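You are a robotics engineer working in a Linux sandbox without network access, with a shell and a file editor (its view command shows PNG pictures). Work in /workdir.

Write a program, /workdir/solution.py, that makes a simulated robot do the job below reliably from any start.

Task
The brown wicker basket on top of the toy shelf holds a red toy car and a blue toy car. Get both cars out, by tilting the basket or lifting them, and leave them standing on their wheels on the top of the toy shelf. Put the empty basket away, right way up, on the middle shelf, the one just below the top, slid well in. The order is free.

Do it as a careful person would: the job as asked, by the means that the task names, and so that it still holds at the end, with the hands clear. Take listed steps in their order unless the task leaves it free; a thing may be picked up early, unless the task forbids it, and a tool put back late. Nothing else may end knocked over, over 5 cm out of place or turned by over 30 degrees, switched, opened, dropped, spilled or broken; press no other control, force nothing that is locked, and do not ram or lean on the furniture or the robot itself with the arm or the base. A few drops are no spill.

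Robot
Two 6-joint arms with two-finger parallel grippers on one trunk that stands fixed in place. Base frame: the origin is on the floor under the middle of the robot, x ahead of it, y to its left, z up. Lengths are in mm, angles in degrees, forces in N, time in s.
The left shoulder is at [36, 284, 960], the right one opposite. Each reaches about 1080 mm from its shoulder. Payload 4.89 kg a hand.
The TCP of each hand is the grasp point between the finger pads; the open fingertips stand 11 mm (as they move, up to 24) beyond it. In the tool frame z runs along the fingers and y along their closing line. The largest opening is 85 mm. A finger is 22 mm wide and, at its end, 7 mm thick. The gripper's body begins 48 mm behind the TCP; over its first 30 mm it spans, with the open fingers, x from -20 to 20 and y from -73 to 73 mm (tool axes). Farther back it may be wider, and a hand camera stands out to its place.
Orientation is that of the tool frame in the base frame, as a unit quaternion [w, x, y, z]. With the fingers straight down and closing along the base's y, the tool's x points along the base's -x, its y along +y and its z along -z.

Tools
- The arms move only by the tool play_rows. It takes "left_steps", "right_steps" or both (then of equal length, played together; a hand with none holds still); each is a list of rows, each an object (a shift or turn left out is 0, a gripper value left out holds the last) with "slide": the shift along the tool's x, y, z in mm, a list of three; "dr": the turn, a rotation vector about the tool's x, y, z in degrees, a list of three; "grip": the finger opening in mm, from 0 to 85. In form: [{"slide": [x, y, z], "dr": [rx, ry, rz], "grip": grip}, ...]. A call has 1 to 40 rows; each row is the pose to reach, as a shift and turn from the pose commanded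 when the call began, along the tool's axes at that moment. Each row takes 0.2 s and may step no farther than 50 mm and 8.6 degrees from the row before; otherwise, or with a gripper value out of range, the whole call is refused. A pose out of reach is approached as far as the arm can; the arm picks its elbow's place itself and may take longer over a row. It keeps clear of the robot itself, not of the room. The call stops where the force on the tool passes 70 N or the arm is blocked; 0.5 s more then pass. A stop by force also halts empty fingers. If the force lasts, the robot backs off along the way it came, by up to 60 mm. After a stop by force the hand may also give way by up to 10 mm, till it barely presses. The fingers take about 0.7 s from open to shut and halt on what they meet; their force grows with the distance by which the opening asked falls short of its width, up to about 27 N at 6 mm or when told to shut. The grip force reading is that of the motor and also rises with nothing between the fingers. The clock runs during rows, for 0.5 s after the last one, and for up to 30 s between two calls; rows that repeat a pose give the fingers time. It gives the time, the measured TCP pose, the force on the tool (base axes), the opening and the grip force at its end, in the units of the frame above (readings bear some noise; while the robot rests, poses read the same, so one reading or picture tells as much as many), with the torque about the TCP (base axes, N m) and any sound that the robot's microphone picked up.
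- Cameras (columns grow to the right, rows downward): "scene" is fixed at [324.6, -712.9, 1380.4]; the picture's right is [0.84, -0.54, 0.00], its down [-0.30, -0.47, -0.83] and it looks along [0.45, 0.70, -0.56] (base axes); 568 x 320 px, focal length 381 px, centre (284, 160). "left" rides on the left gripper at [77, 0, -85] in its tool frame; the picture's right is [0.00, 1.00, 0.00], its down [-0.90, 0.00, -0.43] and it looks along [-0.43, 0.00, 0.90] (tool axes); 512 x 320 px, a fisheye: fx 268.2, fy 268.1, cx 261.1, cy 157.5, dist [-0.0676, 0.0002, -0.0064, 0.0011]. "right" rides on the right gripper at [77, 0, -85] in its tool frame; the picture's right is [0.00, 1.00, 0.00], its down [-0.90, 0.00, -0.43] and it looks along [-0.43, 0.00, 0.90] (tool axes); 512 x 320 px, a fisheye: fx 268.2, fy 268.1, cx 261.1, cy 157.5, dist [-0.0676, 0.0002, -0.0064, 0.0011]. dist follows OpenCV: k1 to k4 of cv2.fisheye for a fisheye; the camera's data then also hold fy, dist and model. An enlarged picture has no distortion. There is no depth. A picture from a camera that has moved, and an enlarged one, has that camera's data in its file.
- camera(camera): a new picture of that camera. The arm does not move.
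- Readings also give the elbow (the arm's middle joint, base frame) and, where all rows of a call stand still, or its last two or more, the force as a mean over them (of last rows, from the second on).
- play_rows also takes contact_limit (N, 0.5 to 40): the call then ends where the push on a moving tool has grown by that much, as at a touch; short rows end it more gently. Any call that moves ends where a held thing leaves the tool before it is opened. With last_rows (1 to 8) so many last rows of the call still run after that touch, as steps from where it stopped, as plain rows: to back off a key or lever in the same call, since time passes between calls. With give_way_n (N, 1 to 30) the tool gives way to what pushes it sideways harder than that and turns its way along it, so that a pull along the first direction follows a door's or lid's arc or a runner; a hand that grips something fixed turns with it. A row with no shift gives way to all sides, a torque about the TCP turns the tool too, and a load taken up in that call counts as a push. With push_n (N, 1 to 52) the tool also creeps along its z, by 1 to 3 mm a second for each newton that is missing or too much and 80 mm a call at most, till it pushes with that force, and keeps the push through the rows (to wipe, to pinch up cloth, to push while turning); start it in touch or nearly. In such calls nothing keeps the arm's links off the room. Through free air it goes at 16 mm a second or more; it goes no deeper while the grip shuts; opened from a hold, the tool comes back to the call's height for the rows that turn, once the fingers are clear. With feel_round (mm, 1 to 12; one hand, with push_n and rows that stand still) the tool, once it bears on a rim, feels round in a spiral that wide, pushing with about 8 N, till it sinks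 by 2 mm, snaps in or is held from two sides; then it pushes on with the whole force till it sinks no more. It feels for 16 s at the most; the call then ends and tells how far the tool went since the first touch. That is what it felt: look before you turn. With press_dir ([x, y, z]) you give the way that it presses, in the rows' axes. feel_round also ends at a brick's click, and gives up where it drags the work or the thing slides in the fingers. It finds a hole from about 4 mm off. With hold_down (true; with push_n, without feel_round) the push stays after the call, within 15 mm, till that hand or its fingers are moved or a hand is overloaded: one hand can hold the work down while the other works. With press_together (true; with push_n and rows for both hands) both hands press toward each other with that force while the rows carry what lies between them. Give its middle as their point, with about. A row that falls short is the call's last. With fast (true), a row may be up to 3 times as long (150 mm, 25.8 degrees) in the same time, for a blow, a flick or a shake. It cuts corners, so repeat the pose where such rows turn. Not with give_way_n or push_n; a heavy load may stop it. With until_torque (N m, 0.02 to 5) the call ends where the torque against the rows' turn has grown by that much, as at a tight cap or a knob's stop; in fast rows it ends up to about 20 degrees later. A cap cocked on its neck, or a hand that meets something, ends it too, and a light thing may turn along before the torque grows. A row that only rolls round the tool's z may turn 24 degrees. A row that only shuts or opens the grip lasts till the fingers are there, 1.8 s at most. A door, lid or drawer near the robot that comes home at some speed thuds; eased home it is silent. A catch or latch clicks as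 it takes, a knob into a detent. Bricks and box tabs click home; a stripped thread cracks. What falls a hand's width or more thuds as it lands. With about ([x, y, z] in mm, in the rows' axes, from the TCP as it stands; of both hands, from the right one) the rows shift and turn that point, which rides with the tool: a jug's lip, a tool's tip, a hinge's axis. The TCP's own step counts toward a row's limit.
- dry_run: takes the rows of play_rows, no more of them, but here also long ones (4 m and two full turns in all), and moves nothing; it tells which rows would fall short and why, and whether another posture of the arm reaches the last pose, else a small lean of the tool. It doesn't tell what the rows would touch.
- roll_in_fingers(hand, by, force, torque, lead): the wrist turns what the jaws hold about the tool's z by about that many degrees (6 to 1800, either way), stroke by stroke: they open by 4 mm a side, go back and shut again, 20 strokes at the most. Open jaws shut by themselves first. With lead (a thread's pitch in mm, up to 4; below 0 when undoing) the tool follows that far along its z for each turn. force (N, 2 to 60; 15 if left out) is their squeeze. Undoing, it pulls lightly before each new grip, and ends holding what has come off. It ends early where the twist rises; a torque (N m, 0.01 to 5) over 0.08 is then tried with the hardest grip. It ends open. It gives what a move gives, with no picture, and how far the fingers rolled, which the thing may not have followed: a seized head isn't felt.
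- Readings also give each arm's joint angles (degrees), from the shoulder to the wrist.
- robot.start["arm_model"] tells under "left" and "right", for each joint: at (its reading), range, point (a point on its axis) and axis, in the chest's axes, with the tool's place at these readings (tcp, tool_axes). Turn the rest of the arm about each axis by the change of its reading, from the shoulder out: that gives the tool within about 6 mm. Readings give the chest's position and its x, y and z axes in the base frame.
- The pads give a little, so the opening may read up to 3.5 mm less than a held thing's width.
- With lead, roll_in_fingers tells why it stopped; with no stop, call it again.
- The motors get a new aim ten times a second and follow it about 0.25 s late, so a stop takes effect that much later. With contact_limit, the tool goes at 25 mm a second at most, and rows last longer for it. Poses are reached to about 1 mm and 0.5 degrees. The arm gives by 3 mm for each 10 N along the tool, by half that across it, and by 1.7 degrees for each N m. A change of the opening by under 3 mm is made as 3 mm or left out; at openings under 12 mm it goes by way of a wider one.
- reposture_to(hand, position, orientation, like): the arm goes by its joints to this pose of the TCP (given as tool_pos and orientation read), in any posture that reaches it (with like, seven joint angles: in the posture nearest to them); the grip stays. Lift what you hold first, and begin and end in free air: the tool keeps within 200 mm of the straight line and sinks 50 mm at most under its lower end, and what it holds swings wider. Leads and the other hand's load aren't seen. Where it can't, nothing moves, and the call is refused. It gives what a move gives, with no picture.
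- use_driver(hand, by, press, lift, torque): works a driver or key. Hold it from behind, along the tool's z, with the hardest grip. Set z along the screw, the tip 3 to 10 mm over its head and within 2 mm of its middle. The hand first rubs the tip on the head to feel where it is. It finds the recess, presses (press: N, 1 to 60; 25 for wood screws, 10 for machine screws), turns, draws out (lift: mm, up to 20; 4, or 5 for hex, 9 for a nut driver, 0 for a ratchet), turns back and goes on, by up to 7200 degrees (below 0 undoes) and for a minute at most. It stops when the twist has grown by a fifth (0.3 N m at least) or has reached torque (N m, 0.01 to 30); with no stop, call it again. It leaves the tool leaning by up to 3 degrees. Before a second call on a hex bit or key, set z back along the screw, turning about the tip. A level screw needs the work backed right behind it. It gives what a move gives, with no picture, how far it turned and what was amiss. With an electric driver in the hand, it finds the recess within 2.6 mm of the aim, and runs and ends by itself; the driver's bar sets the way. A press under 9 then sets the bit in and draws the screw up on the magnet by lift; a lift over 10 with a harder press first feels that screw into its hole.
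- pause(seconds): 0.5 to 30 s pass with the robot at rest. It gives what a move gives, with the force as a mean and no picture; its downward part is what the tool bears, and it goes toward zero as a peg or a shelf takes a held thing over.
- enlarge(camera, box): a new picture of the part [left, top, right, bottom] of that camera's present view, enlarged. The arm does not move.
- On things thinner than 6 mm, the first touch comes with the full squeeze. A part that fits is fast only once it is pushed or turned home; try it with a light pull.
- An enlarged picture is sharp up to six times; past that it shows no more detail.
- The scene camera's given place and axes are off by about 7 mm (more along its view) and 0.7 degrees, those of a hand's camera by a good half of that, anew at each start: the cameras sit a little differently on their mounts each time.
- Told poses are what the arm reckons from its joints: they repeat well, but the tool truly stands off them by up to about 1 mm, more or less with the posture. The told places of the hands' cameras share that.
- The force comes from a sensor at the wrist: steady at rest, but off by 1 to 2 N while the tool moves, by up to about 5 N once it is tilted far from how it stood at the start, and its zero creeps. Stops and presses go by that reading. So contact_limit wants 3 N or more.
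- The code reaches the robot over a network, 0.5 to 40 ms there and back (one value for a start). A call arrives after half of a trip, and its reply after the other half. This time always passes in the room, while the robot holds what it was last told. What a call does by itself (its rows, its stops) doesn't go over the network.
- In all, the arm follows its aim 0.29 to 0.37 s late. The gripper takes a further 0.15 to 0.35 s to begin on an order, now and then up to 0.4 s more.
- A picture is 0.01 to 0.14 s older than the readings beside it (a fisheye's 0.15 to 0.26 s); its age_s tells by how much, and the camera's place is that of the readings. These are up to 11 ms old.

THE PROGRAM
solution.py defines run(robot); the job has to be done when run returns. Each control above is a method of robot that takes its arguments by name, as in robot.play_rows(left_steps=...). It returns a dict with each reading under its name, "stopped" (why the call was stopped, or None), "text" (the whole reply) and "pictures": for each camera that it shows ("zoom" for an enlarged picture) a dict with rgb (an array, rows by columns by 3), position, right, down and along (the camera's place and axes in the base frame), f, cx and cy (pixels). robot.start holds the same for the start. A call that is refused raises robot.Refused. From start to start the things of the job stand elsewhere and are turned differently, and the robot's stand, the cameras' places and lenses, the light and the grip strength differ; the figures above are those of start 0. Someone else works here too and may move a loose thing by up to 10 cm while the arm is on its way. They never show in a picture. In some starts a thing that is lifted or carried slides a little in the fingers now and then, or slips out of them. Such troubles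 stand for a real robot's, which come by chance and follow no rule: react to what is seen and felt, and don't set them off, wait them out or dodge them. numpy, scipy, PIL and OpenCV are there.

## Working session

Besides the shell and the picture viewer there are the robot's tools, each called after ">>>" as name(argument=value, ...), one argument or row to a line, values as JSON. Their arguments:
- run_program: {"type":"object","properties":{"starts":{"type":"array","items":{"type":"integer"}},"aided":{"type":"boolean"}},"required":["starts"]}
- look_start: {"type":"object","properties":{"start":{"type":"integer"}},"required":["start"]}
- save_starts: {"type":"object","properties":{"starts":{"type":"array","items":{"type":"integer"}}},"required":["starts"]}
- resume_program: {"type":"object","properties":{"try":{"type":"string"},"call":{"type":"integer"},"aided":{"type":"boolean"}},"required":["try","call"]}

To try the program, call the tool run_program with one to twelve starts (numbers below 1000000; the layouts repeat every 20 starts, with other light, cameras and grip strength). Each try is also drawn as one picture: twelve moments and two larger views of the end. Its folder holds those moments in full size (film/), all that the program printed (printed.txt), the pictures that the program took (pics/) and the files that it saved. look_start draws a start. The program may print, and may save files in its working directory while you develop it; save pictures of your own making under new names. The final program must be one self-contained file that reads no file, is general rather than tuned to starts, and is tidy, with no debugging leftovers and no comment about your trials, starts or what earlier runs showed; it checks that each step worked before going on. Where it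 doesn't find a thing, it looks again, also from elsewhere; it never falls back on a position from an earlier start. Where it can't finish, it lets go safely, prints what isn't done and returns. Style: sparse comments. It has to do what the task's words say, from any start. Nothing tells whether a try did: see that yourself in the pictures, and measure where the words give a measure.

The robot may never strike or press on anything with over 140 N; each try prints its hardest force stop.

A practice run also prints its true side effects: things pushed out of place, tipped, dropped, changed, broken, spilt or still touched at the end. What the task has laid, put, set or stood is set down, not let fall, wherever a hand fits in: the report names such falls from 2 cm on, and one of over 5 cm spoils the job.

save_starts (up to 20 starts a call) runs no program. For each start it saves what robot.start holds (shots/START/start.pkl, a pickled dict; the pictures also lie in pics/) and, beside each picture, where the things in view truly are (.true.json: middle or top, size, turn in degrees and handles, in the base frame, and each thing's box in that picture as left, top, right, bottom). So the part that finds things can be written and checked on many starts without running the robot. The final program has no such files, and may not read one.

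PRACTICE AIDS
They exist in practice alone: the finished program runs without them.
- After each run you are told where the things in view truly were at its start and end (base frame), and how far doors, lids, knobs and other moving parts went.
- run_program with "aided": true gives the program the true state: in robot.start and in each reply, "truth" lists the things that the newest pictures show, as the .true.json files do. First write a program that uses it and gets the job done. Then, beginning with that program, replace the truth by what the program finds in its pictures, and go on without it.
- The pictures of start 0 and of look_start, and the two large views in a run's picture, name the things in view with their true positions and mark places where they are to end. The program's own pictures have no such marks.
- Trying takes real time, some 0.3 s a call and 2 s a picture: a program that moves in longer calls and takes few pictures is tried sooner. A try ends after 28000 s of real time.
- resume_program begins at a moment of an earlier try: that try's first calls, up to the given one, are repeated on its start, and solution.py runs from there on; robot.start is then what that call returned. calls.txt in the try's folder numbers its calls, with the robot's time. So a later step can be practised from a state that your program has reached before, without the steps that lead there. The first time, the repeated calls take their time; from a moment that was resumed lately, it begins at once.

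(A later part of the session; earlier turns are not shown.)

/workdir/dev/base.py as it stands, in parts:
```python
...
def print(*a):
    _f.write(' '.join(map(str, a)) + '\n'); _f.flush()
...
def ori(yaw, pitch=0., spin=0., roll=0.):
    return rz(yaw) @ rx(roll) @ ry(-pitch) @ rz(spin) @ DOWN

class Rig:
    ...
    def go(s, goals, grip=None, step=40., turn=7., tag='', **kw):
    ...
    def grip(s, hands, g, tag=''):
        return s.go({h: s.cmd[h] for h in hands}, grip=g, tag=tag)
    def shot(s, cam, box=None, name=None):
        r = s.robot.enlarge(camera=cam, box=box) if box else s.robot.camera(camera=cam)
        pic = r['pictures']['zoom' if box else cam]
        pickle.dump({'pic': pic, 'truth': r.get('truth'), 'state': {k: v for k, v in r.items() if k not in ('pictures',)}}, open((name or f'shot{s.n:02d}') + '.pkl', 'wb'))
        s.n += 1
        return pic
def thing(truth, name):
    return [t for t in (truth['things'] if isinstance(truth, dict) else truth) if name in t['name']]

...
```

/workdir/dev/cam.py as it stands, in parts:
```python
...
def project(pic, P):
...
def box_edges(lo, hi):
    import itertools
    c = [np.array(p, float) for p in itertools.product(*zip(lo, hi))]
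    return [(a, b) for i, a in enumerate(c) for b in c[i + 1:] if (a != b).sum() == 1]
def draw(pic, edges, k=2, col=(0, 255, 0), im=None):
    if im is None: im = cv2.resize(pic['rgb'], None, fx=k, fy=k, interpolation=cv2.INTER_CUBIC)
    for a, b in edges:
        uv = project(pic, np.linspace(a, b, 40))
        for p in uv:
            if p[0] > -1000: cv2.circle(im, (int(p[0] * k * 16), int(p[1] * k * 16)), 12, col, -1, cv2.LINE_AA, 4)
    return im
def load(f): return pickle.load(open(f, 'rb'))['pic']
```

```bash
cd /workdir; for s in 30 27; do sed -n '3,22p' runs/006_start$s/log.txt | grep -v HELD | cut -c1-130 | sed -e 's/ T \[.*\] o/ o/' -e 's/ yaw / /g' -e 's/ tilt / /g'; echo; done
```

```text
   # car [720, -198, 766] -90 0; car [720, -318, 766] -90 0; basket [720, -258, 785] 0 0
above r 4.9 [ 719 -199  877] e [-1. -1.  1.] 0.2 F [-0.8  0.9  0.7] o 85.2 0.1 
   # car [720, -198, 766] -90 0; car [720, -318, 766] -90 0; basket [720, -258, 785] 0 0; block [806, 1
down r 7.6 [ 719 -198  771] e [-1.  0.  1.] 0.2 F [-0.2  0.7  1.5] o 85.2 0.1 
   # car [720, -198, 766] -90 0; car [720, -318, 766] -90 0; basket [720, -258, 785] 0 0; block [806, 1
shut r 9.7 [ 720 -198  771] e [-0.  0.  1.] 0.1 F [0.3 0.5 0.6] o 38.1 24.9 
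lift r 11.5 [ 719 -198  876] e [-1.  0.  0.] 0.2 F [-0.5  0.8 -0.1] o 38.1 25.0 
   # car [719, -198, 872] -90 0; car [720, -320, 766] -90 0; basket [720, -261, 785] 0 0; block [806, 1
carry r 13.9 [694  57 876] e [-1.  0.  0.] 0.2 F [-0.2  1.4 -0.5] o 38.1 25.1 
   # car [694, 57, 871] -90 0; car [720, -320, 766] -90 0; basket [720, -261, 785] 0 0; block [806, 160
lower r 15.4 [694  57 785] e [-1.  0.  0.] 0.1 F [ 0.   0.1 -0.2] o 38.1 25.0 
   # car [695, 57, 781] -90 0; car [720, -320, 766] -90 0; basket [720, -261, 785] 0 0; block [806, 160
touch r 17.2 [695  57 765] e [-0.  0. 15.] 0.1 F [-0.6  0.4  1.5] o 38.1 24.5 stopped in row 4 (right hand):
open r 18.4 [695  57 765] e [ 0.  0. -0.] 0.0 F [-0.2  0.6  0.2] o 64.8 0.2 
up r 20.1 [694  57 900] e [-1.  0.  0.] 0.0 F [-0.5  0.5  0.4] o 64.8 0.0 
   # car [695, 57, 760] -90 0; car [720, -320, 766] -90 0; basket [720, -261, 785] 0 0; block [806, 160
view r 22.5 [ 655 -258 1001] e [-0. -0.  1.] 0.4 F [-0.8  0.4  0.3] o 84.9 0.1 

   # car [720, -169, 766] -90 0; car [720, -289, 766] -90 0; basket [720, -229, 785] 0 0
above r 4.0 [ 720 -169  876] e [ 0.  0. -0.] 0.3 F [0.1 1.  0.4] o 85.1 0.1 
   # car [720, -169, 766] -90 0; car [720, -289, 766] -90 0; basket [720, -229, 785] 0 0; block [806, 1
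down r 5.9 [ 721 -169  770] e [ 1. -0.  0.] 0.3 F [0.2 0.8 0.3] o 85.1 0.0 
   # car [720, -169, 766] -90 0; car [720, -289, 766] -90 0; basket [720, -229, 785] 0 0; block [806, 1
shut r 7.7 [ 721 -169  770] e [ 1. -0.  0.] 0.3 F [ 0.5  0.6 -0.1] o 38.1 42.7 
lift r 9.7 [ 720 -170  876] e [ 0. -0. -0.] 0.3 F [ 0.2  0.4 -1.2] o 38.1 43.1 
   # car [720, -169, 872] -90 0; car [720, -287, 766] -90 0; basket [720, -227, 785] 0 0; block [806, 1
carry r 12.2 [695  86 876] e [-0. -0. -0.] 0.3 F [ 0.   0.2 -0.7] o 38.1 42.1 
   # car [694, 87, 867] -90 4; car [720, -287, 766] -90 0; basket [720, -227, 785] 0 0; block [806, 189
lower r 13.6 [696  86 785] e [ 1. -0.  0.] 0.3 F [ 0.2  0.4 -0.5] o 38.1 43.0 
   # car [694, 86, 777] -90 4; car [720, -287, 766] -90 0; basket [720, -227, 785] 0 0; block [806, 189
touch r 15.2 [696  86 770] e [ 0. -0. 20.] 0.3 F [0.2 0.6 0.1] o 38.1 43.3 stopped in row 3 (right hand): th
open r 16.6 [695  86 770] e [-0.  0.  0.] 0.0 F [ 0.2  0.2 -0.1] o 64.8 0.1 
up r 18.2 [696  86 900] e [ 0.  0. -0.] 0.0 F [-0.1  0.1 -0.3] o 64.8 0.0 
   # car [694, 86, 760] -90 0; car [720, -287, 766] -90 0; basket [720, -227, 785] 0 0; block [806, 189
view r 20.7 [ 656 -228 1001] e [0. 1. 1.] 0.3 F [ 0.7 -0.3 -0.1] o 85.1 0.0 
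```

```bash
cd /workdir; cat > dev/e6.py <<'E'
def run(robot):
    g = Rig(robot)
    Rl = ori(-90, 62, 0)
    g.go({'left': (np.array([480, 230, 1130.]), Rl), 'right': (np.array([480, -150, 1050.]), ori(0))}, tag='v')
    box = [261 - 90, 157 - 90, 261 + 90, 157 + 90]
    g.shot('left', box)
    g.go({'right': (np.array([480, -150, 1050.]), ori(90))}, tag='v')
    g.shot('left', box)
    g.grip(['right'], 40); g.shot('left', box)
    g.grip(['right'], 0); g.shot('left', box)
    g.shot('left'); g.shot('right')
E
cat dev/base.py dev/e6.py > solution.py
```

```text
(no output)
```

>>> run_program(
  starts=[22],
  aided=true,
)

```text
start 22: the program ran to its end; ended at 10 s after 10 calls; force stops 0; side effects: none; picture: runs/007_start22/film.png
truly, at the start (base frame, mm): toy car middle [691.0, -30.0, 766.0], turned -90.0 degrees; toy shelf top shelf top [725.0, 0.0, 740.0], turned -90.0 degrees; toy car middle [691.0, -150.0, 766.0], turned -90.0 degrees; apple basket middle [691.0, -90.0, 785.0], turned 0.0 degrees; toy shelf second shelf top [725.0, 0.0, 420.0], turned -90.0 degrees
truly, at the end (base frame, mm): toy car middle [691.0, -30.0, 766.0], turned -90.0 degrees; toy car middle [691.0, -150.0, 766.0], turned -90.0 degrees; apple basket middle [691.0, -90.0, 785.0], turned 0.0 degrees; toy shelf second shelf top [725.0, 0.0, 420.0], turned -90.0 degrees
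```

```bash
cd /workdir; cat > dev/t2.py <<'E'
import sys; sys.path.insert(0,'dev')
from cam import *
import glob
d=sorted(glob.glob('runs/*_start22'))[-1]
ims=[]
for n in range(4):
    s=pickle.load(open(f'{d}/shot{n:02d}.pkl','rb')); p=s['pic']; t=np.array(s['state']['right_tool_pos'])
    k=1.8
    X,Z=np.meshgrid(np.arange(-130,110,1/k),np.arange(300,-40,-1/k))
    P=t+np.stack([X,0*X,Z],-1)
    uv=project(p,P).astype(np.float32)
    im=cv2.remap(p['rgb'],uv[...,0],uv[...,1],cv2.INTER_CUBIC)
    im=(255*(im/255.)**0.55).astype(np.uint8)
    for x in range(-120,110,20):
        for z in range(-20,300,20): cv2.circle(im,(int((x+130)*k),int((300-z)*k)),1 if x%100 or z%100 else 3,(255,0,0),-1)
    ims.append(im)
cv2.imwrite('dev/v.png',np.hstack(ims)[...,::-1])
E
python3 dev/t2.py
```

```text
Traceback (most recent call last):
  File "/workdir/dev/t2.py", line 7, in <module>
    s=pickle.load(open(f'{d}/shot{n:02d}.pkl','rb')); p=s['pic']; t=np.array(s['state']['right_tool_pos'])
                                                                             ~~~~~~~~~~^^^^^^^^^^^^^^^^^^
KeyError: 'right_tool_pos'
```

View /workdir/dev/v.png

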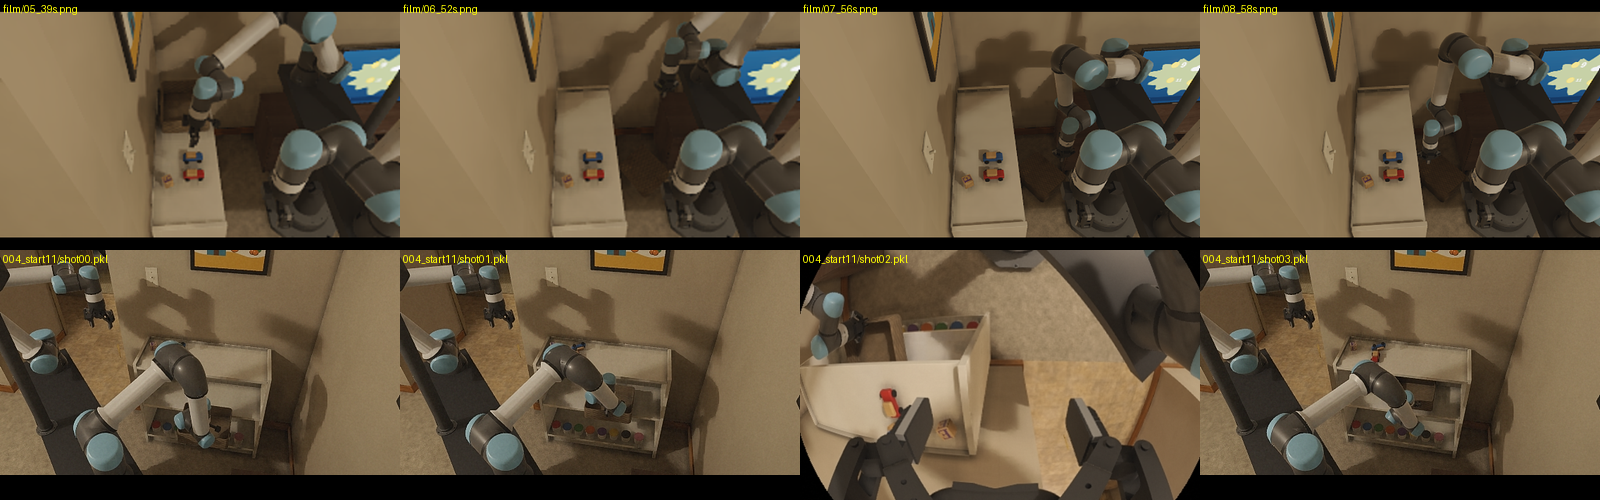

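```bash
cd /workdir; sed -i "s/t=np.array(s\['state'\]\['right_tool_pos'\])/t=np.array([480,-150,1050.])/" dev/t2.py; python3 dev/t2.py; cut -c1-60 runs/007_start22/log.txt
```

```text
v l 3.8 [ 480  231 1130] e [-0.  1.  0.] 0.3 F [ 3.2 -3.5  0
v r 3.8 [ 480 -150 1050] e [ 0.  0. -0.] 0.1 F [0.3 0.2 0.3]
v r 7.0 [ 480 -150 1050] e [ 0.  0. -0.] 0.2 F [ 0.2 -0.3 -0
 r 8.4 [ 480 -150 1050] e [ 0.  0. -0.] 0.2 F [ 0.4 -0.3 -0.
 r 9.8 [ 480 -150 1050] e [ 0.  0. -0.] 0.2 F [ 0.2 -0.4 -0.
```

View /workdir/dev/v.png

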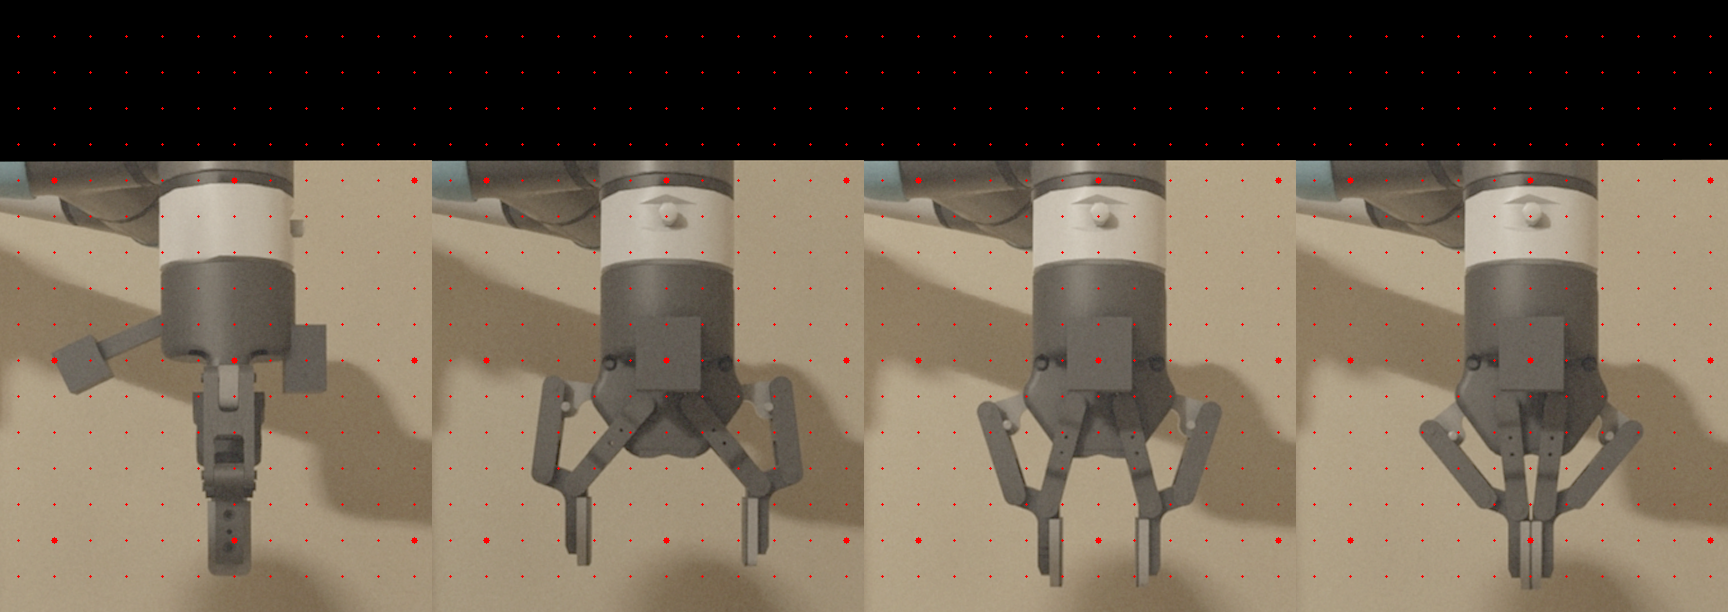

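```bash
cd /workdir; cat > dev/t3.py <<'E'
import sys; sys.path.insert(0,'dev')
from cam import *
ims=[]
for s in (16,12,4,9):
    d=pickle.load(open(f'shots/{s}/start.pkl','rb')); p=d['pictures']['scene']
    p['rgb']=(255*(p['rgb']/255.)**0.55).astype(np.uint8)
    im=draw(p,box_edges((-100,-560,737),(170,560,797)),k=1.5,im=cv2.resize(p['rgb'],None,fx=1.5,fy=1.5)); ims.append(im)
cv2.imwrite('dev/v.png',np.vstack([np.hstack(ims[:2]),np.hstack(ims[2:])])[...,::-1])
# shelf measurements
o=np.array([725,0,0])
p=load('runs/002_start12/shot07.pkl')
E
python3 dev/t3.py
```

```text
(no output)
```

View /workdir/dev/v.png

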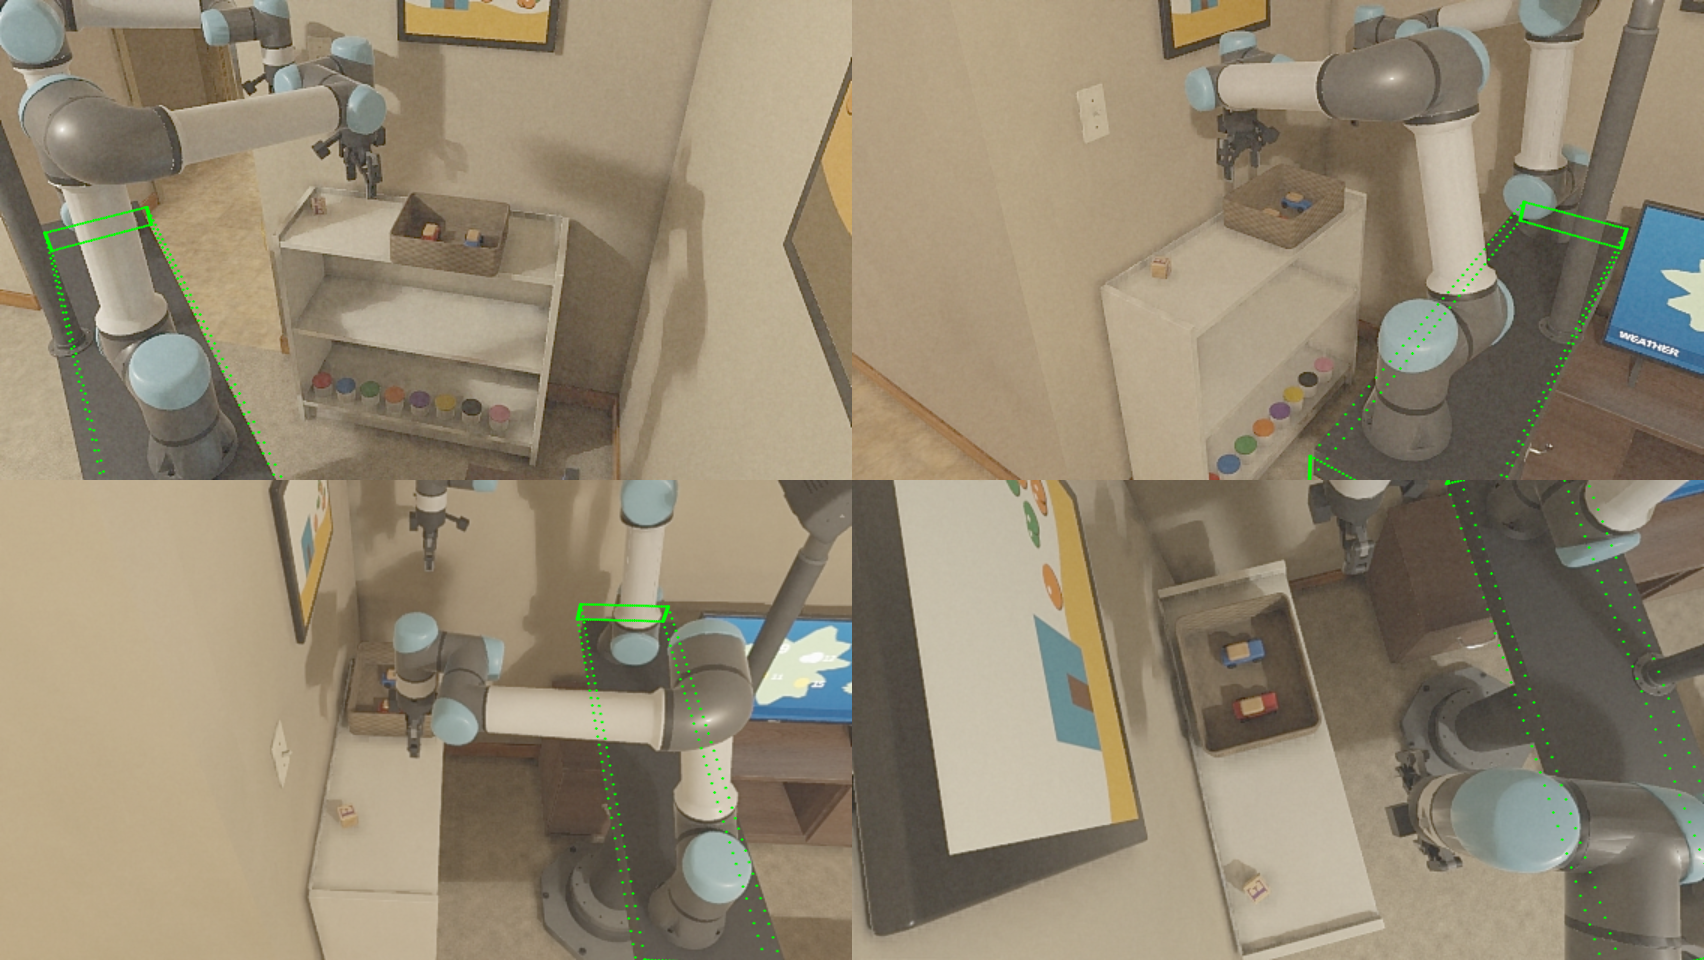

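```bash
cd /workdir; cat > dev/kin.py <<'E'
import numpy as np, itertools
from scipy.spatial.transform import Rotation as Rot
def rz(a): return Rot.from_euler('z', a, degrees=True).as_matrix()
def ry(a): return Rot.from_euler('y', a, degrees=True).as_matrix()
def rx(a): return Rot.from_euler('x', a, degrees=True).as_matrix()
DOWN = np.diag([-1., 1., -1.]); UP=np.array([0,0,1.])
def arm(h, p, R):
    s = 1 if h == 'right' else -1
    base = np.array([60., -420. * s, 960.]); z = R[..., 2]
    w3 = p - 242 * z; d = w3 - base; rr = np.hypot(d[..., 0], d[..., 1])
    phi = np.arctan2(d[..., 1], d[..., 0]) - s * np.arcsin(np.minimum(134 / rr, 1))
    e = np.stack([np.cos(phi), np.sin(phi), 0 * phi], -1); n = np.stack([-np.sin(phi), np.cos(phi), 0 * phi], -1)
    a = np.cross(z, n); sn=np.linalg.norm(a, axis=-1); a /= sn[..., None]
    w2 = w3 - 100 * a; r = ((w2 - base) * e).sum(-1); hh = w2[..., 2] - 960; D = np.hypot(r, hh)
    q2 = np.arctan2(r, hh) - np.arccos(np.clip((D * D + 425 ** 2 - 392 ** 2) / (2 * D * 425), -1, 1))
    el = base + 425 * (np.sin(q2)[..., None] * e + np.cos(q2)[..., None] * UP)
    q6 = np.degrees(np.arctan2((a * R[..., 1]).sum(-1), -(a * R[..., 0]).sum(-1)))
    n = n * s; w1 = w2 - 127 * n; el = el + 7 * n
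    S = [(base + 138 * n + (el - 7 * n - base) * t, 58) for t in (0, .25, .5, .75, 1)] + [(el + 65 * n, 60), (el, 60)]
    S += [(el + (w1 - el) * t, 45) for t in (.2, .35, .5, .65, .8, .9)]
    S += [(w1 - 18 * n, 42), (w1 + 30 * n, 42), (w2 - 45 * n, 42), (w2 - 18 * a, 42), (w2 + 40 * a, 42)] + [(w3 + t * z, 41) for t in (-18, 15, 50, 85, 120)]
    for x, y, zz, rad in ((82, 0, -98, 20), (55, 0, -112, 12), (-40, 0, -100, 24), (0, 50, -70, 22), (0, -50, -70, 22), (0, 0, -65, 25), (0, 30, -30, 20), (0, -30, -30, 20)):
        S.append((p + R @ np.array([x, y, zz]), rad))
    return np.stack([c for c, _ in S], -2), np.array([r for _, r in S]), np.minimum.reduce([810 - D, D - 150, rr-170, (170 - abs(q6)) * 4, (108-np.degrees(q2))*4, (sn-0.25)*200])
def box_dist(P, lo, hi):
    d = np.maximum(np.array(lo) - P, P - np.array(hi))
    return np.linalg.norm(np.maximum(d, 0), axis=-1) + np.minimum(d.max(-1), 0)
SHELF = [((-140, -380, 720), (140, 380, 740)), ((-140, -380, 400), (140, 380, 420)), ((-145, 380, 0), (150, 400, 765)), ((-145, -400, 0), (150, -380, 765)), ((140, -700, 0), (400, 520, 2500))]
ROBOT = [((-110, -560, 730), (180, 560, 797)), ((-80, -80, 0), (80, 80, 760))]
E
cat > dev/t4.py <<'E'
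import sys; sys.path.insert(0,'dev')
from kin import *
lay={'0':(831,53,45,-57,-90),'11':(831,53,45,-45,-90),'1':(760,-18,45,-40,-90),'2':(725,0,0,-34,-90),'4':(725,0,0,-5,-234),'6':(725,-50,0,-5,-226),'3':(725,-100,0,-5,-126),'12':(725,0,0,-5,-166)}
def grips(h):
    s=1 if h=='left' else -1
    for spin in (0,180):
        for v in (0,50,75,100):
            for lean in (-30,-15,0,15,30,45):
                yield ('F',v,lean,spin),np.array([-117,s*v,60.]),rx(-s*lean)@rz(90+spin)@DOWN
        for u in (-70,-35,0):
            for lean in (0,15,30,45,60):
                yield ('S',u,lean,spin),np.array([u,s*142,62.]),ry(-lean)@rz(spin)@DOWN
for name,(ox,oy,yaw,bu,bv) in lay.items():
    S=rz(yaw); o=np.array([ox,oy,0.]); res=[]
    for vt in (-150,-100,-50,0,50,100):
        wp=np.array([(bu,bv,740),(bu,bv,770),(-200,bv,770),(-285,vt,770),(-285,vt,435),(-90,vt,435),(-90,vt,420)],float)
        path=np.vstack([np.linspace(a,b,6) for a,b in zip(wp,wp[1:])])
        ok={}
        for h in ('left','right'):
            ok[h]=[]
            for g,p,R in grips(h):
                C,r,m=arm(h,o+(path+p)@S.T,np.broadcast_to(S@R,(len(path),3,3)))
                Lc=(C-o)@S
                c=min([(box_dist(Lc,*b)-r).min() for b in SHELF]+[(box_dist(C[:,5:],*b)-r[5:]).min() for b in ROBOT]+[m.min()])
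                B=Lc[:,-8:-5]-path[:,None]
                cam=(box_dist(B,(-120,-145,0),(120,145,90))-r[-8:-5]).min()
                if c>5 and cam>3: ok[h].append((g,c,C,r))
        for a in ok['left']:
            for b in ok['right']:
                if min(a[1],b[1])<5: continue
                d=(np.linalg.norm(a[2][::3,:,None]-b[2][::3,None],axis=-1)-a[3][:,None]-b[3]).min()
                res.append((round(min(a[1],b[1],d-20)),vt,a[0],b[0],round(a[1]),round(b[1]),round(d)))
    res.sort(key=lambda t:-t[0]); print(name)
    seen=set()
    for t in res:
        k=(t[2][0],t[3][0])
        if k not in seen: seen.add(k); print('  ',t)
E
python3 dev/t4.py
```

```text
0
   (50, -50, ('S', -70, 60, 0), ('S', -70, 30, 0), 50, 68, 103)
   (26, -100, ('S', -70, 45, 0), ('F', 0, 15, 0), 37, 26, 51)
11
   (50, -50, ('S', -70, 60, 0), ('S', -70, 30, 0), 50, 68, 103)
   (26, -100, ('S', -70, 45, 0), ('F', 0, 15, 0), 37, 26, 51)
1
   (26, -50, ('S', -70, 60, 0), ('F', 0, 15, 0), 28, 26, 48)
   (19, -50, ('S', -35, 60, 0), ('S', -70, 15, 0), 19, 38, 53)
2
   (8, -150, ('F', 75, 45, 180), ('F', 50, -30, 0), 13, 8, 31)
   (8, -100, ('S', 0, 30, 180), ('F', 100, -30, 0), 13, 8, 31)
4
   (8, -150, ('F', 75, 45, 180), ('F', 50, -30, 0), 13, 8, 31)
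   (8, -100, ('S', 0, 30, 180), ('F', 100, -30, 0), 13, 8, 31)
6
   (8, -100, ('F', 75, 45, 180), ('F', 50, -30, 0), 13, 8, 31)
   (8, -50, ('S', 0, 30, 180), ('F', 100, -30, 0), 13, 8, 31)
3
   (8, -50, ('F', 75, 45, 180), ('F', 50, -30, 0), 13, 8, 31)
   (8, 0, ('S', 0, 30, 180), ('F', 100, -30, 0), 13, 8, 31)
12
   (8, -150, ('F', 75, 45, 180), ('F', 50, -30, 0), 13, 8, 31)
   (8, -100, ('S', 0, 30, 180), ('F', 100, -30, 0), 13, 8, 31)
```

```bash
cd /workdir; cat > dev/t5.py <<'E'
import sys; sys.path.insert(0,'dev')
from kin import *
ox,oy,yaw,bu,bv=725,-50,0,-5,-226; vt=50
S=rz(yaw); o=np.array([ox,oy,0.])
wp=np.array([(bu,bv,740),(bu,bv,770),(-200,bv,770),(-285,vt,770),(-285,vt,660),(-285,vt,560),(-285,vt,435),(-90,vt,435),(-90,vt,420)],float)
for nm,G in (('FF',{'left':(np.array([-117,95,60.]),rz(-90)@DOWN),'right':(np.array([-117,-95,60.]),rz(90)@DOWN)}),('SS',{'left':(np.array([-70,142,60.]),ry(-15)@DOWN),'right':(np.array([-70,-142,60.]),ry(-15)@DOWN)})):
  print(nm); A={}
  for h,(p,R) in G.items():
    C,r,m=arm(h,o+(wp+p)@S.T,np.broadcast_to(S@R,(len(wp),3,3))); A[h]=C
    Lc=(C-o)@S
    d=np.min([box_dist(Lc,*b)-r for b in SHELF],0); e=np.min([box_dist(C,*b)-r for b in ROBOT],0)[:,5:]
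    print(h,'shelf',d.min(1).round(),d.argmin(1),'\n robot',e.min(1).round(),e.argmin(1)+5,'\n m',m.round())
  print((np.linalg.norm(A['left'][:,:,None]-A['right'][:,None],axis=-1)-r[:,None]-r).min((1,2)).round())
E
python3 dev/t5.py
```

```text
FF
left shelf [ 70. 100. 170. 241. 196. 192. 221.  26.  26.] [29 29 29 29 26 26 19 19 18] 
 robot [358. 365. 184. 109.  71.  36.   1. 186. 186.] [27 27 27 30 27 16 16 16 16] 
 m [106. 102. 150. 150. 146. 150. 150. 150. 150.]
right shelf [ 68.  92. 161. 241. 196. 192. 221.  26.  26.] [30 30 30 30 27 27 19 19 18] 
 robot [346. 365. 184. 109.  71.  36.   1. 186. 186.] [13 26 26 29 26 16 16 16 16] 
 m [150. 150. 101. 150. 146. 150. 150. 150. 150.]
[62. 62. 62. 62. 62. 62. 62. 62. 62.]
SS
left shelf [ 69.  99. 162. 233. 196. 178. 210.  38.  40.] [29 29 29 29 25 25 25 19 19] 
 robot [337. 355. 181. 116.  65.  -3.  -4. 173. 176.] [16 16 23 23 23 16 16 16 16] 
 m [148. 148. 146. 113. 102. 131. 128. 147. 138.]
right shelf [ 44.  74. 143. 233. 196. 178. 210.  38.  40.] [30 30 30 29 25 25 25 19 19] 
 robot [307. 326. 181. 116.  65.  -3.  -4. 173. 176.] [13 13 23 23 23 16 16 16 16] 
 m [150. 150.  72. 113. 102. 131. 128. 147. 138.]
[140. 140. 140. 140. 140. 140. 101. 140. 140.]
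```

```bash
cd /workdir; sed -i 's/(-285,vt,435),(-90,vt,435)/(-285,vt,600),(-190,vt,450),(-90,vt,435)/' dev/t4.py; python3 dev/t4.py
```

```text
0
   (50, -50, ('S', -70, 60, 0), ('S', -70, 30, 0), 50, 68, 103)
   (26, -150, ('S', -70, 45, 0), ('F', 0, 15, 0), 37, 26, 51)
11
   (50, -50, ('S', -70, 60, 0), ('S', -70, 30, 0), 50, 68, 103)
   (26, -150, ('S', -70, 45, 0), ('F', 0, 15, 0), 37, 26, 51)
1
   (26, -100, ('S', -70, 60, 0), ('F', 0, 15, 0), 43, 26, 59)
   (19, -100, ('S', -70, 60, 0), ('S', -70, 15, 0), 43, 38, 39)
2
   (26, -150, ('F', 100, 15, 0), ('F', 100, 0, 0), 26, 26, 63)
   (26, -150, ('S', -70, 15, 0), ('F', 0, 15, 0), 35, 26, 46)
   (26, 100, ('F', 50, 15, 0), ('S', -70, 15, 0), 26, 29, 62)
   (18, 0, ('S', -70, 15, 0), ('S', -70, 15, 0), 18, 18, 140)
4
   (26, -150, ('F', 100, 15, 0), ('F', 100, 0, 0), 26, 26, 63)
   (26, -150, ('S', -70, 15, 0), ('F', 0, 15, 0), 35, 26, 46)
   (26, 100, ('F', 50, 15, 0), ('S', -70, 15, 0), 26, 29, 62)
   (18, 0, ('S', -70, 15, 0), ('S', -70, 15, 0), 18, 18, 140)
6
   (26, -150, ('F', 75, 30, 0), ('F', 100, -15, 0), 26, 26, 53)
   (26, -150, ('S', -70, 15, 0), ('F', 0, 15, 0), 37, 26, 46)
   (23, 100, ('F', 50, 15, 0), ('S', -70, 15, 0), 26, 23, 62)
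   (18, 50, ('S', -70, 15, 0), ('S', -70, 15, 0), 18, 18, 140)
3
   (26, -150, ('F', 75, 45, 0), ('F', 75, -15, 0), 29, 26, 61)
   (26, -150, ('S', -70, 15, 0), ('F', 75, -15, 0), 27, 26, 62)
   (18, 100, ('F', 0, 30, 0), ('S', -70, 15, 0), 18, 18, 52)
   (18, 100, ('S', -70, 15, 0), ('S', -70, 15, 0), 18, 18, 140)
12
   (26, -150, ('F', 100, 15, 0), ('F', 100, 0, 0), 26, 26, 63)
   (26, -150, ('S', -70, 15, 0), ('F', 0, 15, 0), 35, 26, 46)
   (26, 100, ('F', 50, 15, 0), ('S', -70, 15, 0), 26, 29, 62)
   (18, 0, ('S', -70, 15, 0), ('S', -70, 15, 0), 18, 18, 140)
```

```bash
cd /workdir; cat > dev/e7.py <<'E'
def run(robot):
    g = Rig(robot)
    all0 = robot.start['truth']
    sh = thing(all0, 'shelf')[0]
    yaw = sh['yaw'] + 90
    S = rz(yaw); o = np.array(sh['top'], float); o[2] = 0
    W = lambda u, v, z: o + S @ np.array([u, v, z])
    L = lambda p: S.T @ (np.array(p) - o)
    if not TWO: G = {'right': (np.array([-117, 0, 57.]), rz(90) @ DOWN)}; g.go({'left': (W(-250, 480, 1080), ori(yaw))})
    elif yaw < 10: G = {'left': (np.array([-60, 142, 62.]), ry(-15) @ DOWN), 'right': (np.array([-117, -40, 57.]), rz(90) @ DOWN)}
    else: G = {'left': (np.array([-50, 142, 72.]), ry(-45) @ DOWN), 'right': (np.array([-117, -30, 60.]), rx(10) @ rz(90) @ DOWN)}
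    B = lambda: thing(g.r['truth'], 'basket')[0]
    def at(c, dz=0, dy=0): return {h: (W(*(np.array(c) + rz(dy) @ p + [0, 0, dz])), S @ rz(dy) @ R) for h, (p, R) in G.items()}
    for dz in (120, 70, 60):
        b = L(B()['centre']); b[2] = 740; dy = (B()['yaw'] - yaw + 90) % 180 - 90
        g.go(at(b, dz, dy), grip=40, tag='above')
    g.go(at(b, 0, dy), step=20, tag='down')
    g.grip(list(G), 0, tag='shut')
    vt = -110
    for w in [(b[0], b[1], 770), (-200, b[1], 770), (-285, vt, 770), (-285, vt, 600), (-190, vt, 455), (-95, vt, 440)]:
        g.go(at(w), step=20, tag='carry')
        print('   #', w, (L(B()['centre']) - w - [0, 0, 45]).round(), B()['tilt'], B()['yaw'])
        if g.r['stopped']: g.r = robot.pause(seconds=1.5); print('   #after', (L(B()['centre'])).round(), B()['tilt'], [(g.r[h + '_opening'], g.r[h + '_gripper_force']) for h in G])
        if B()['centre'][2] < 300: return
    g.go(at((-95, vt, 405)), step=10, contact_limit=6, tag='touch')
    g.grip(list(G), 30, tag='open')
    g.go(at((-95, vt, 490)), step=25, tag='up')
E
(cat dev/base.py; echo TWO=False; cat dev/e7.py) > solution.py
```

```text
(no output)
```

>>> run_program(
  starts=[6,11,24,25,27],
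  aided=true,
)

```text
start 6: the program ran to its end; ended at 27 s after 15 calls; force stops 0; side effects: none; picture: runs/008_start6/film.png
truly, at the start (base frame, mm): toy car middle [720.0, -216.0, 766.0], turned -90.0 degrees; toy shelf top shelf top [725.0, -50.0, 740.0], turned -90.0 degrees; toy car middle [720.0, -336.0, 766.0], turned -90.0 degrees; apple basket middle [720.0, -276.0, 785.0], turned 0.0 degrees; family room light switch middle [867.0, 280.0, 1173.0], turned to 25.0 degrees (shut -25.0, open 25.0); letter block middle [806.0, 142.0, 760.0], turned -67.0 degrees
truly, at the end (base frame, mm): toy car middle [630.0, -100.0, 446.0], turned -90.0 degrees; toy shelf top shelf top [725.0, -50.0, 740.0], turned -90.0 degrees; toy car middle [630.0, -220.0, 446.0], turned -90.0 degrees; apple basket middle [630.0, -160.0, 465.0], turned 0.0 degrees; toy shelf second shelf top [725.0, -50.0, 420.0], turned -90.0 degrees; family room light switch middle [867.0, 280.0, 1173.0], turned to 25.0 degrees (shut -25.0, open 25.0); modeling clay tub middle [637.0, -143.0, 129.0], turned -89.0 degrees; modeling clay tub middle [637.0, -228.0, 129.0], turned -92.0 degrees; modeling clay tub middle [632.0, -59.0, 129.0], turned -91.0 degrees
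truly, parts that move: family room light switch turns from -25 (shut) to 25 (open) degrees: 25 at the start, 25 to 25 on the way, 25 at the end

start 11: the program ran to its end; ended at 27 s after 15 calls; force stops 0; side effects: none; picture: runs/008_start11/film.png
truly, at the start (base frame, mm): toy car middle [820.0, 0.0, 766.0], turned -45.0 degrees; toy shelf top shelf top [831.0, 53.0, 740.0], turned -45.0 degrees; toy car middle [905.0, -85.0, 766.0], turned -45.0 degrees; apple basket middle [863.0, -42.0, 785.0], turned 45.0 degrees; toy shelf second shelf top [831.0, 53.0, 420.0], turned -45.0 degrees; letter block middle [628.0, 314.0, 760.0], turned -22.0 degrees
truly, at the end (base frame, mm): toy car middle [799.0, -49.0, 446.0], turned -45.0 degrees; toy shelf top shelf top [831.0, 53.0, 740.0], turned -45.0 degrees; toy car middle [884.0, -134.0, 446.0], turned -45.0 degrees; apple basket middle [841.0, -91.0, 465.0], turned 45.0 degrees; toy shelf second shelf top [831.0, 53.0, 420.0], turned -45.0 degrees; modeling clay tub middle [835.0, -74.0, 129.0], turned -44.0 degrees; modeling clay tub middle [894.0, -135.0, 129.0], turned -47.0 degrees; modeling clay tub middle [771.0, -19.0, 129.0], turned -46.0 degrees

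start 24: the program ran to its end; ended at 28 s after 15 calls; force stops 0; side effects: none; picture: runs/008_start24/film.png
truly, at the start (base frame, mm): toy car middle [720.0, -174.0, 766.0], turned -90.0 degrees; toy shelf top shelf top [725.0, 0.0, 740.0], turned -90.0 degrees; toy car middle [720.0, -294.0, 766.0], turned -90.0 degrees; apple basket middle [720.0, -234.0, 785.0], turned 0.0 degrees; toy shelf second shelf top [725.0, 0.0, 420.0], turned -90.0 degrees; family room light switch middle [867.0, 330.0, 1173.0], turned to 25.0 degrees (shut -25.0, open 25.0); letter block middle [806.0, 183.0, 760.0], turned -67.0 degrees
truly, at the end (base frame, mm): toy car middle [630.0, -51.0, 446.0], turned -90.0 degrees; toy shelf top shelf top [725.0, 0.0, 740.0], turned -90.0 degrees; toy car middle [630.0, -171.0, 446.0], turned -90.0 degrees; apple basket middle [630.0, -111.0, 465.0], turned 0.0 degrees; toy shelf second shelf top [725.0, 0.0, 420.0], turned -90.0 degrees; family room light switch middle [867.0, 330.0, 1173.0], turned to 25.0 degrees (shut -25.0, open 25.0); modeling clay tub middle [637.0, -93.0, 129.0], turned -89.0 degrees; modeling clay tub middle [637.0, -178.0, 129.0], turned -92.0 degrees; modeling clay tub middle [632.0, -9.0, 129.0], turned -91.0 degrees
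truly, parts that move: family room light switch turns from -25 (shut) to 25 (open) degrees: 25 at the start, 25 to 25 on the way, 25 at the end

start 25: the program ran to its end; ended at 27 s after 15 calls; force stops 0; side effects: none; picture: runs/008_start25/film.png
truly, at the start (base frame, mm): toy car middle [720.0, -156.0, 766.0], turned -90.0 degrees; toy shelf top shelf top [725.0, -50.0, 740.0], turned -90.0 degrees; toy car middle [720.0, -276.0, 766.0], turned -90.0 degrees; apple basket middle [720.0, -216.0, 785.0], turned 0.0 degrees; family room light switch middle [867.0, 280.0, 1173.0], turned to 25.0 degrees (shut -25.0, open 25.0); letter block middle [806.0, 202.0, 760.0], turned -67.0 degrees
truly, at the end (base frame, mm): toy car middle [630.0, -101.0, 446.0], turned -90.0 degrees; toy shelf top shelf top [725.0, -50.0, 740.0], turned -90.0 degrees; toy car middle [630.0, -221.0, 446.0], turned -90.0 degrees; apple basket middle [630.0, -161.0, 465.0], turned 0.0 degrees; toy shelf second shelf top [725.0, -50.0, 420.0], turned -90.0 degrees; family room light switch middle [867.0, 280.0, 1173.0], turned to 25.0 degrees (shut -25.0, open 25.0); modeling clay tub middle [637.0, -143.0, 129.0], turned -89.0 degrees; modeling clay tub middle [637.0, -228.0, 129.0], turned -92.0 degrees; modeling clay tub middle [632.0, -59.0, 129.0], turned -91.0 degrees
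truly, parts that move: family room light switch turns from -25 (shut) to 25 (open) degrees: 25 at the start, 25 to 25 on the way, 25 at the end

start 27: the program ran to its end; ended at 28 s after 15 calls; force stops 0; side effects: none; picture: runs/008_start27/film.png
truly, at the start (base frame, mm): toy car middle [720.0, -169.0, 766.0], turned -90.0 degrees; toy shelf top shelf top [725.0, -50.0, 740.0], turned -90.0 degrees; toy car middle [720.0, -289.0, 766.0], turned -90.0 degrees; apple basket middle [720.0, -229.0, 785.0], turned 0.0 degrees; family room light switch middle [867.0, 280.0, 1173.0], turned to 25.0 degrees (shut -25.0, open 25.0); letter block middle [806.0, 189.0, 760.0], turned -67.0 degrees
truly, at the end (base frame, mm): toy car middle [638.0, -99.0, 446.0], turned -92.0 degrees; toy shelf top shelf top [725.0, -50.0, 740.0], turned -90.0 degrees; toy car middle [639.0, -222.0, 446.0], turned -89.0 degrees; apple basket middle [635.0, -160.0, 465.0], turned 0.0 degrees; toy shelf second shelf top [725.0, -50.0, 420.0], turned -90.0 degrees; family room light switch middle [867.0, 280.0, 1173.0], turned to 25.0 degrees (shut -25.0, open 25.0)
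truly, parts that move: family room light switch turns from -25 (shut) to 25 (open) degrees: 25 at the start, 25 to 25 on the way, 25 at the end
```

```bash
cd /workdir; for d in runs/008_*; do echo == $d; grep -E '#|stopped' $d/log.txt | grep -v '^touch' | cut -c1-170; done; (cat dev/base.py; echo TWO=True; cat dev/e7.py) > solution.py
```

```text
== runs/008_start11
   # (np.float64(-44.5477272147525), np.float64(-89.80256121069154), 770) [ 1.  1. -1.] 1 45.0
   # (-200, np.float64(-89.80256121069154), 770) [-1.  1. -5.] 1 45.0
   # (-285, -110, 770) [ 0.  0. -4.] 1 45.0
   # (-285, -110, 600) [  0.   0. -13.] 1 45.0
   # (-190, -110, 455) [ -0.   0. -12.] 1 45.0
   # (-95, -110, 440) [  0.   1. -12.] 1 45.0
== runs/008_start24
   # (np.float64(-5.0), np.float64(-234.0), 770) [ 0.  0. -3.] 1 0.0
   # (-200, np.float64(-234.0), 770) [ 0. -1. -2.] 1 0.0
   # (-285, -110, 770) [-1.  0. -2.] 1 0.0
   # (-285, -110, 600) [ 0.  0. -6.] 1 0.0
   # (-190, -110, 455) [-1. -1. -8.] 1 0.0
   # (-95, -110, 440) [-1. -1. -9.] 1 0.0
== runs/008_start25
   # (np.float64(-5.0), np.float64(-166.0), 770) [ 0.  0. -2.] 1 0.0
   # (-200, np.float64(-166.0), 770) [ 0.  0. -5.] 1 0.0
   # (-285, -110, 770) [-1.  0. -5.] 1 0.0
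   # (-285, -110, 600) [ 0. -1. -5.] 1 0.0
   # (-190, -110, 455) [ 0. -1. -5.] 1 0.0
   # (-95, -110, 440) [-1. -1. -5.] 1 0.0
== runs/008_start27
   # (np.float64(-5.0), np.float64(-179.0), 770) [  1.   0. -30.] 0 0.0
   # (-200, np.float64(-179.0), 770) [  1.   0. -30.] 0 0.0
   # (-285, -110, 770) [  0.  -1. -34.] 1 0.0
   # (-285, -110, 600) [  0.   0. -34.] 1 0.0
   # (-190, -110, 455) [  0.  -1. -33.] 1 0.0
   # (-95, -110, 440) [  4.   0. -18.] 3 0.0
== runs/008_start6
   # (np.float64(-5.0), np.float64(-226.0), 770) [ 0.  0. -3.] 1 0.0
   # (-200, np.float64(-226.0), 770) [ 0.  1. -2.] 1 0.0
   # (-285, -110, 770) [ 0.  1. -2.] 1 0.0
   # (-285, -110, 600) [-1.  0. -7.] 1 0.0
   # (-190, -110, 455) [-1.  0. -7.] 1 0.0
   # (-95, -110, 440) [-1.  0. -7.] 1 0.0
```

>>> run_program(
  starts=[6,11,27],
  aided=true,
)

```text
start 6: the program ran to its end; ended at 25 s after 14 calls; force stops 0; side effects: none; picture: runs/009_start6/film.png
truly, at the start (base frame, mm): toy car middle [720.0, -216.0, 766.0], turned -90.0 degrees; toy shelf top shelf top [725.0, -50.0, 740.0], turned -90.0 degrees; toy car middle [720.0, -336.0, 766.0], turned -90.0 degrees; apple basket middle [720.0, -276.0, 785.0], turned 0.0 degrees; family room light switch middle [867.0, 280.0, 1173.0], turned to 25.0 degrees (shut -25.0, open 25.0); letter block middle [806.0, 142.0, 760.0], turned -67.0 degrees
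truly, at the end (base frame, mm): toy car middle [628.0, -99.0, 446.0], turned -90.0 degrees; toy shelf top shelf top [725.0, -50.0, 740.0], turned -90.0 degrees; toy car middle [629.0, -219.0, 446.0], turned -90.0 degrees; apple basket middle [629.0, -159.0, 465.0], turned 0.0 degrees; toy shelf second shelf top [725.0, -50.0, 420.0], turned -90.0 degrees; letter block middle [806.0, 142.0, 760.0], turned -67.0 degrees; modeling clay tub middle [632.0, -59.0, 129.0], turned -91.0 degrees; modeling clay tub middle [632.0, 26.0, 129.0], turned -94.0 degrees; modeling clay tub middle [637.0, -228.0, 129.0], turned -92.0 degrees; modeling clay tub middle [637.0, -143.0, 129.0], turned -89.0 degrees; modeling clay tub middle [636.0, 111.0, 129.0], turned -84.0 degrees; modeling clay tub middle [633.0, -318.0, 129.0], turned -103.0 degrees
truly, parts that move: family room light switch turns from -25 (shut) to 25 (open) degrees: 25 at the start, 25 to 25 on the way, 25 at the end

start 11: the program ran to its end; ended at 25 s after 14 calls; force stops 0; side effects: none; picture: runs/009_start11/film.png
truly, at the start (base frame, mm): toy car middle [820.0, 0.0, 766.0], turned -45.0 degrees; toy shelf top shelf top [831.0, 53.0, 740.0], turned -45.0 degrees; toy car middle [905.0, -85.0, 766.0], turned -45.0 degrees; apple basket middle [863.0, -42.0, 785.0], turned 45.0 degrees; toy shelf second shelf top [831.0, 53.0, 420.0], turned -45.0 degrees; letter block middle [628.0, 314.0, 760.0], turned -22.0 degrees
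truly, at the end (base frame, mm): toy car middle [801.0, -45.0, 446.0], turned -44.0 degrees; toy shelf top shelf top [831.0, 53.0, 740.0], turned -45.0 degrees; toy car middle [882.0, -135.0, 446.0], turned -44.0 degrees; apple basket middle [839.0, -92.0, 465.0], turned 46.0 degrees; toy shelf second shelf top [831.0, 53.0, 420.0], turned -45.0 degrees; modeling clay tub middle [771.0, -19.0, 129.0], turned -46.0 degrees; modeling clay tub middle [711.0, 41.0, 129.0], turned -49.0 degrees; modeling clay tub middle [894.0, -135.0, 129.0], turned -47.0 degrees; modeling clay tub middle [835.0, -74.0, 129.0], turned -44.0 degrees; modeling clay tub middle [654.0, 103.0, 129.0], turned -39.0 degrees; modeling clay tub middle [955.0, -202.0, 129.0], turned -58.0 degrees; letter block middle [628.0, 314.0, 760.0], turned -22.0 degrees; modeling clay tub middle [593.0, 160.0, 129.0], turned -59.0 degrees

start 27: the program ran to its end; ended at 24 s after 14 calls; force stops 0; side effects: none; picture: runs/009_start27/film.png
truly, at the start (base frame, mm): toy car middle [720.0, -169.0, 766.0], turned -90.0 degrees; toy shelf top shelf top [725.0, -50.0, 740.0], turned -90.0 degrees; toy car middle [720.0, -289.0, 766.0], turned -90.0 degrees; apple basket middle [720.0, -229.0, 785.0], turned 0.0 degrees; family room light switch middle [867.0, 280.0, 1173.0], turned to 25.0 degrees (shut -25.0, open 25.0); letter block middle [806.0, 189.0, 760.0], turned -67.0 degrees
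truly, at the end (base frame, mm): toy car middle [630.0, -100.0, 446.0], turned -90.0 degrees; toy shelf top shelf top [725.0, -50.0, 740.0], turned -90.0 degrees; toy car middle [631.0, -219.0, 446.0], turned -90.0 degrees; apple basket middle [631.0, -159.0, 465.0], turned 0.0 degrees; toy shelf second shelf top [725.0, -50.0, 420.0], turned -90.0 degrees; letter block middle [806.0, 189.0, 760.0], turned -67.0 degrees
truly, parts that move: family room light switch turns from -25 (shut) to 25 (open) degrees: 25 at the start, 25 to 25 on the way, 25 at the end
```

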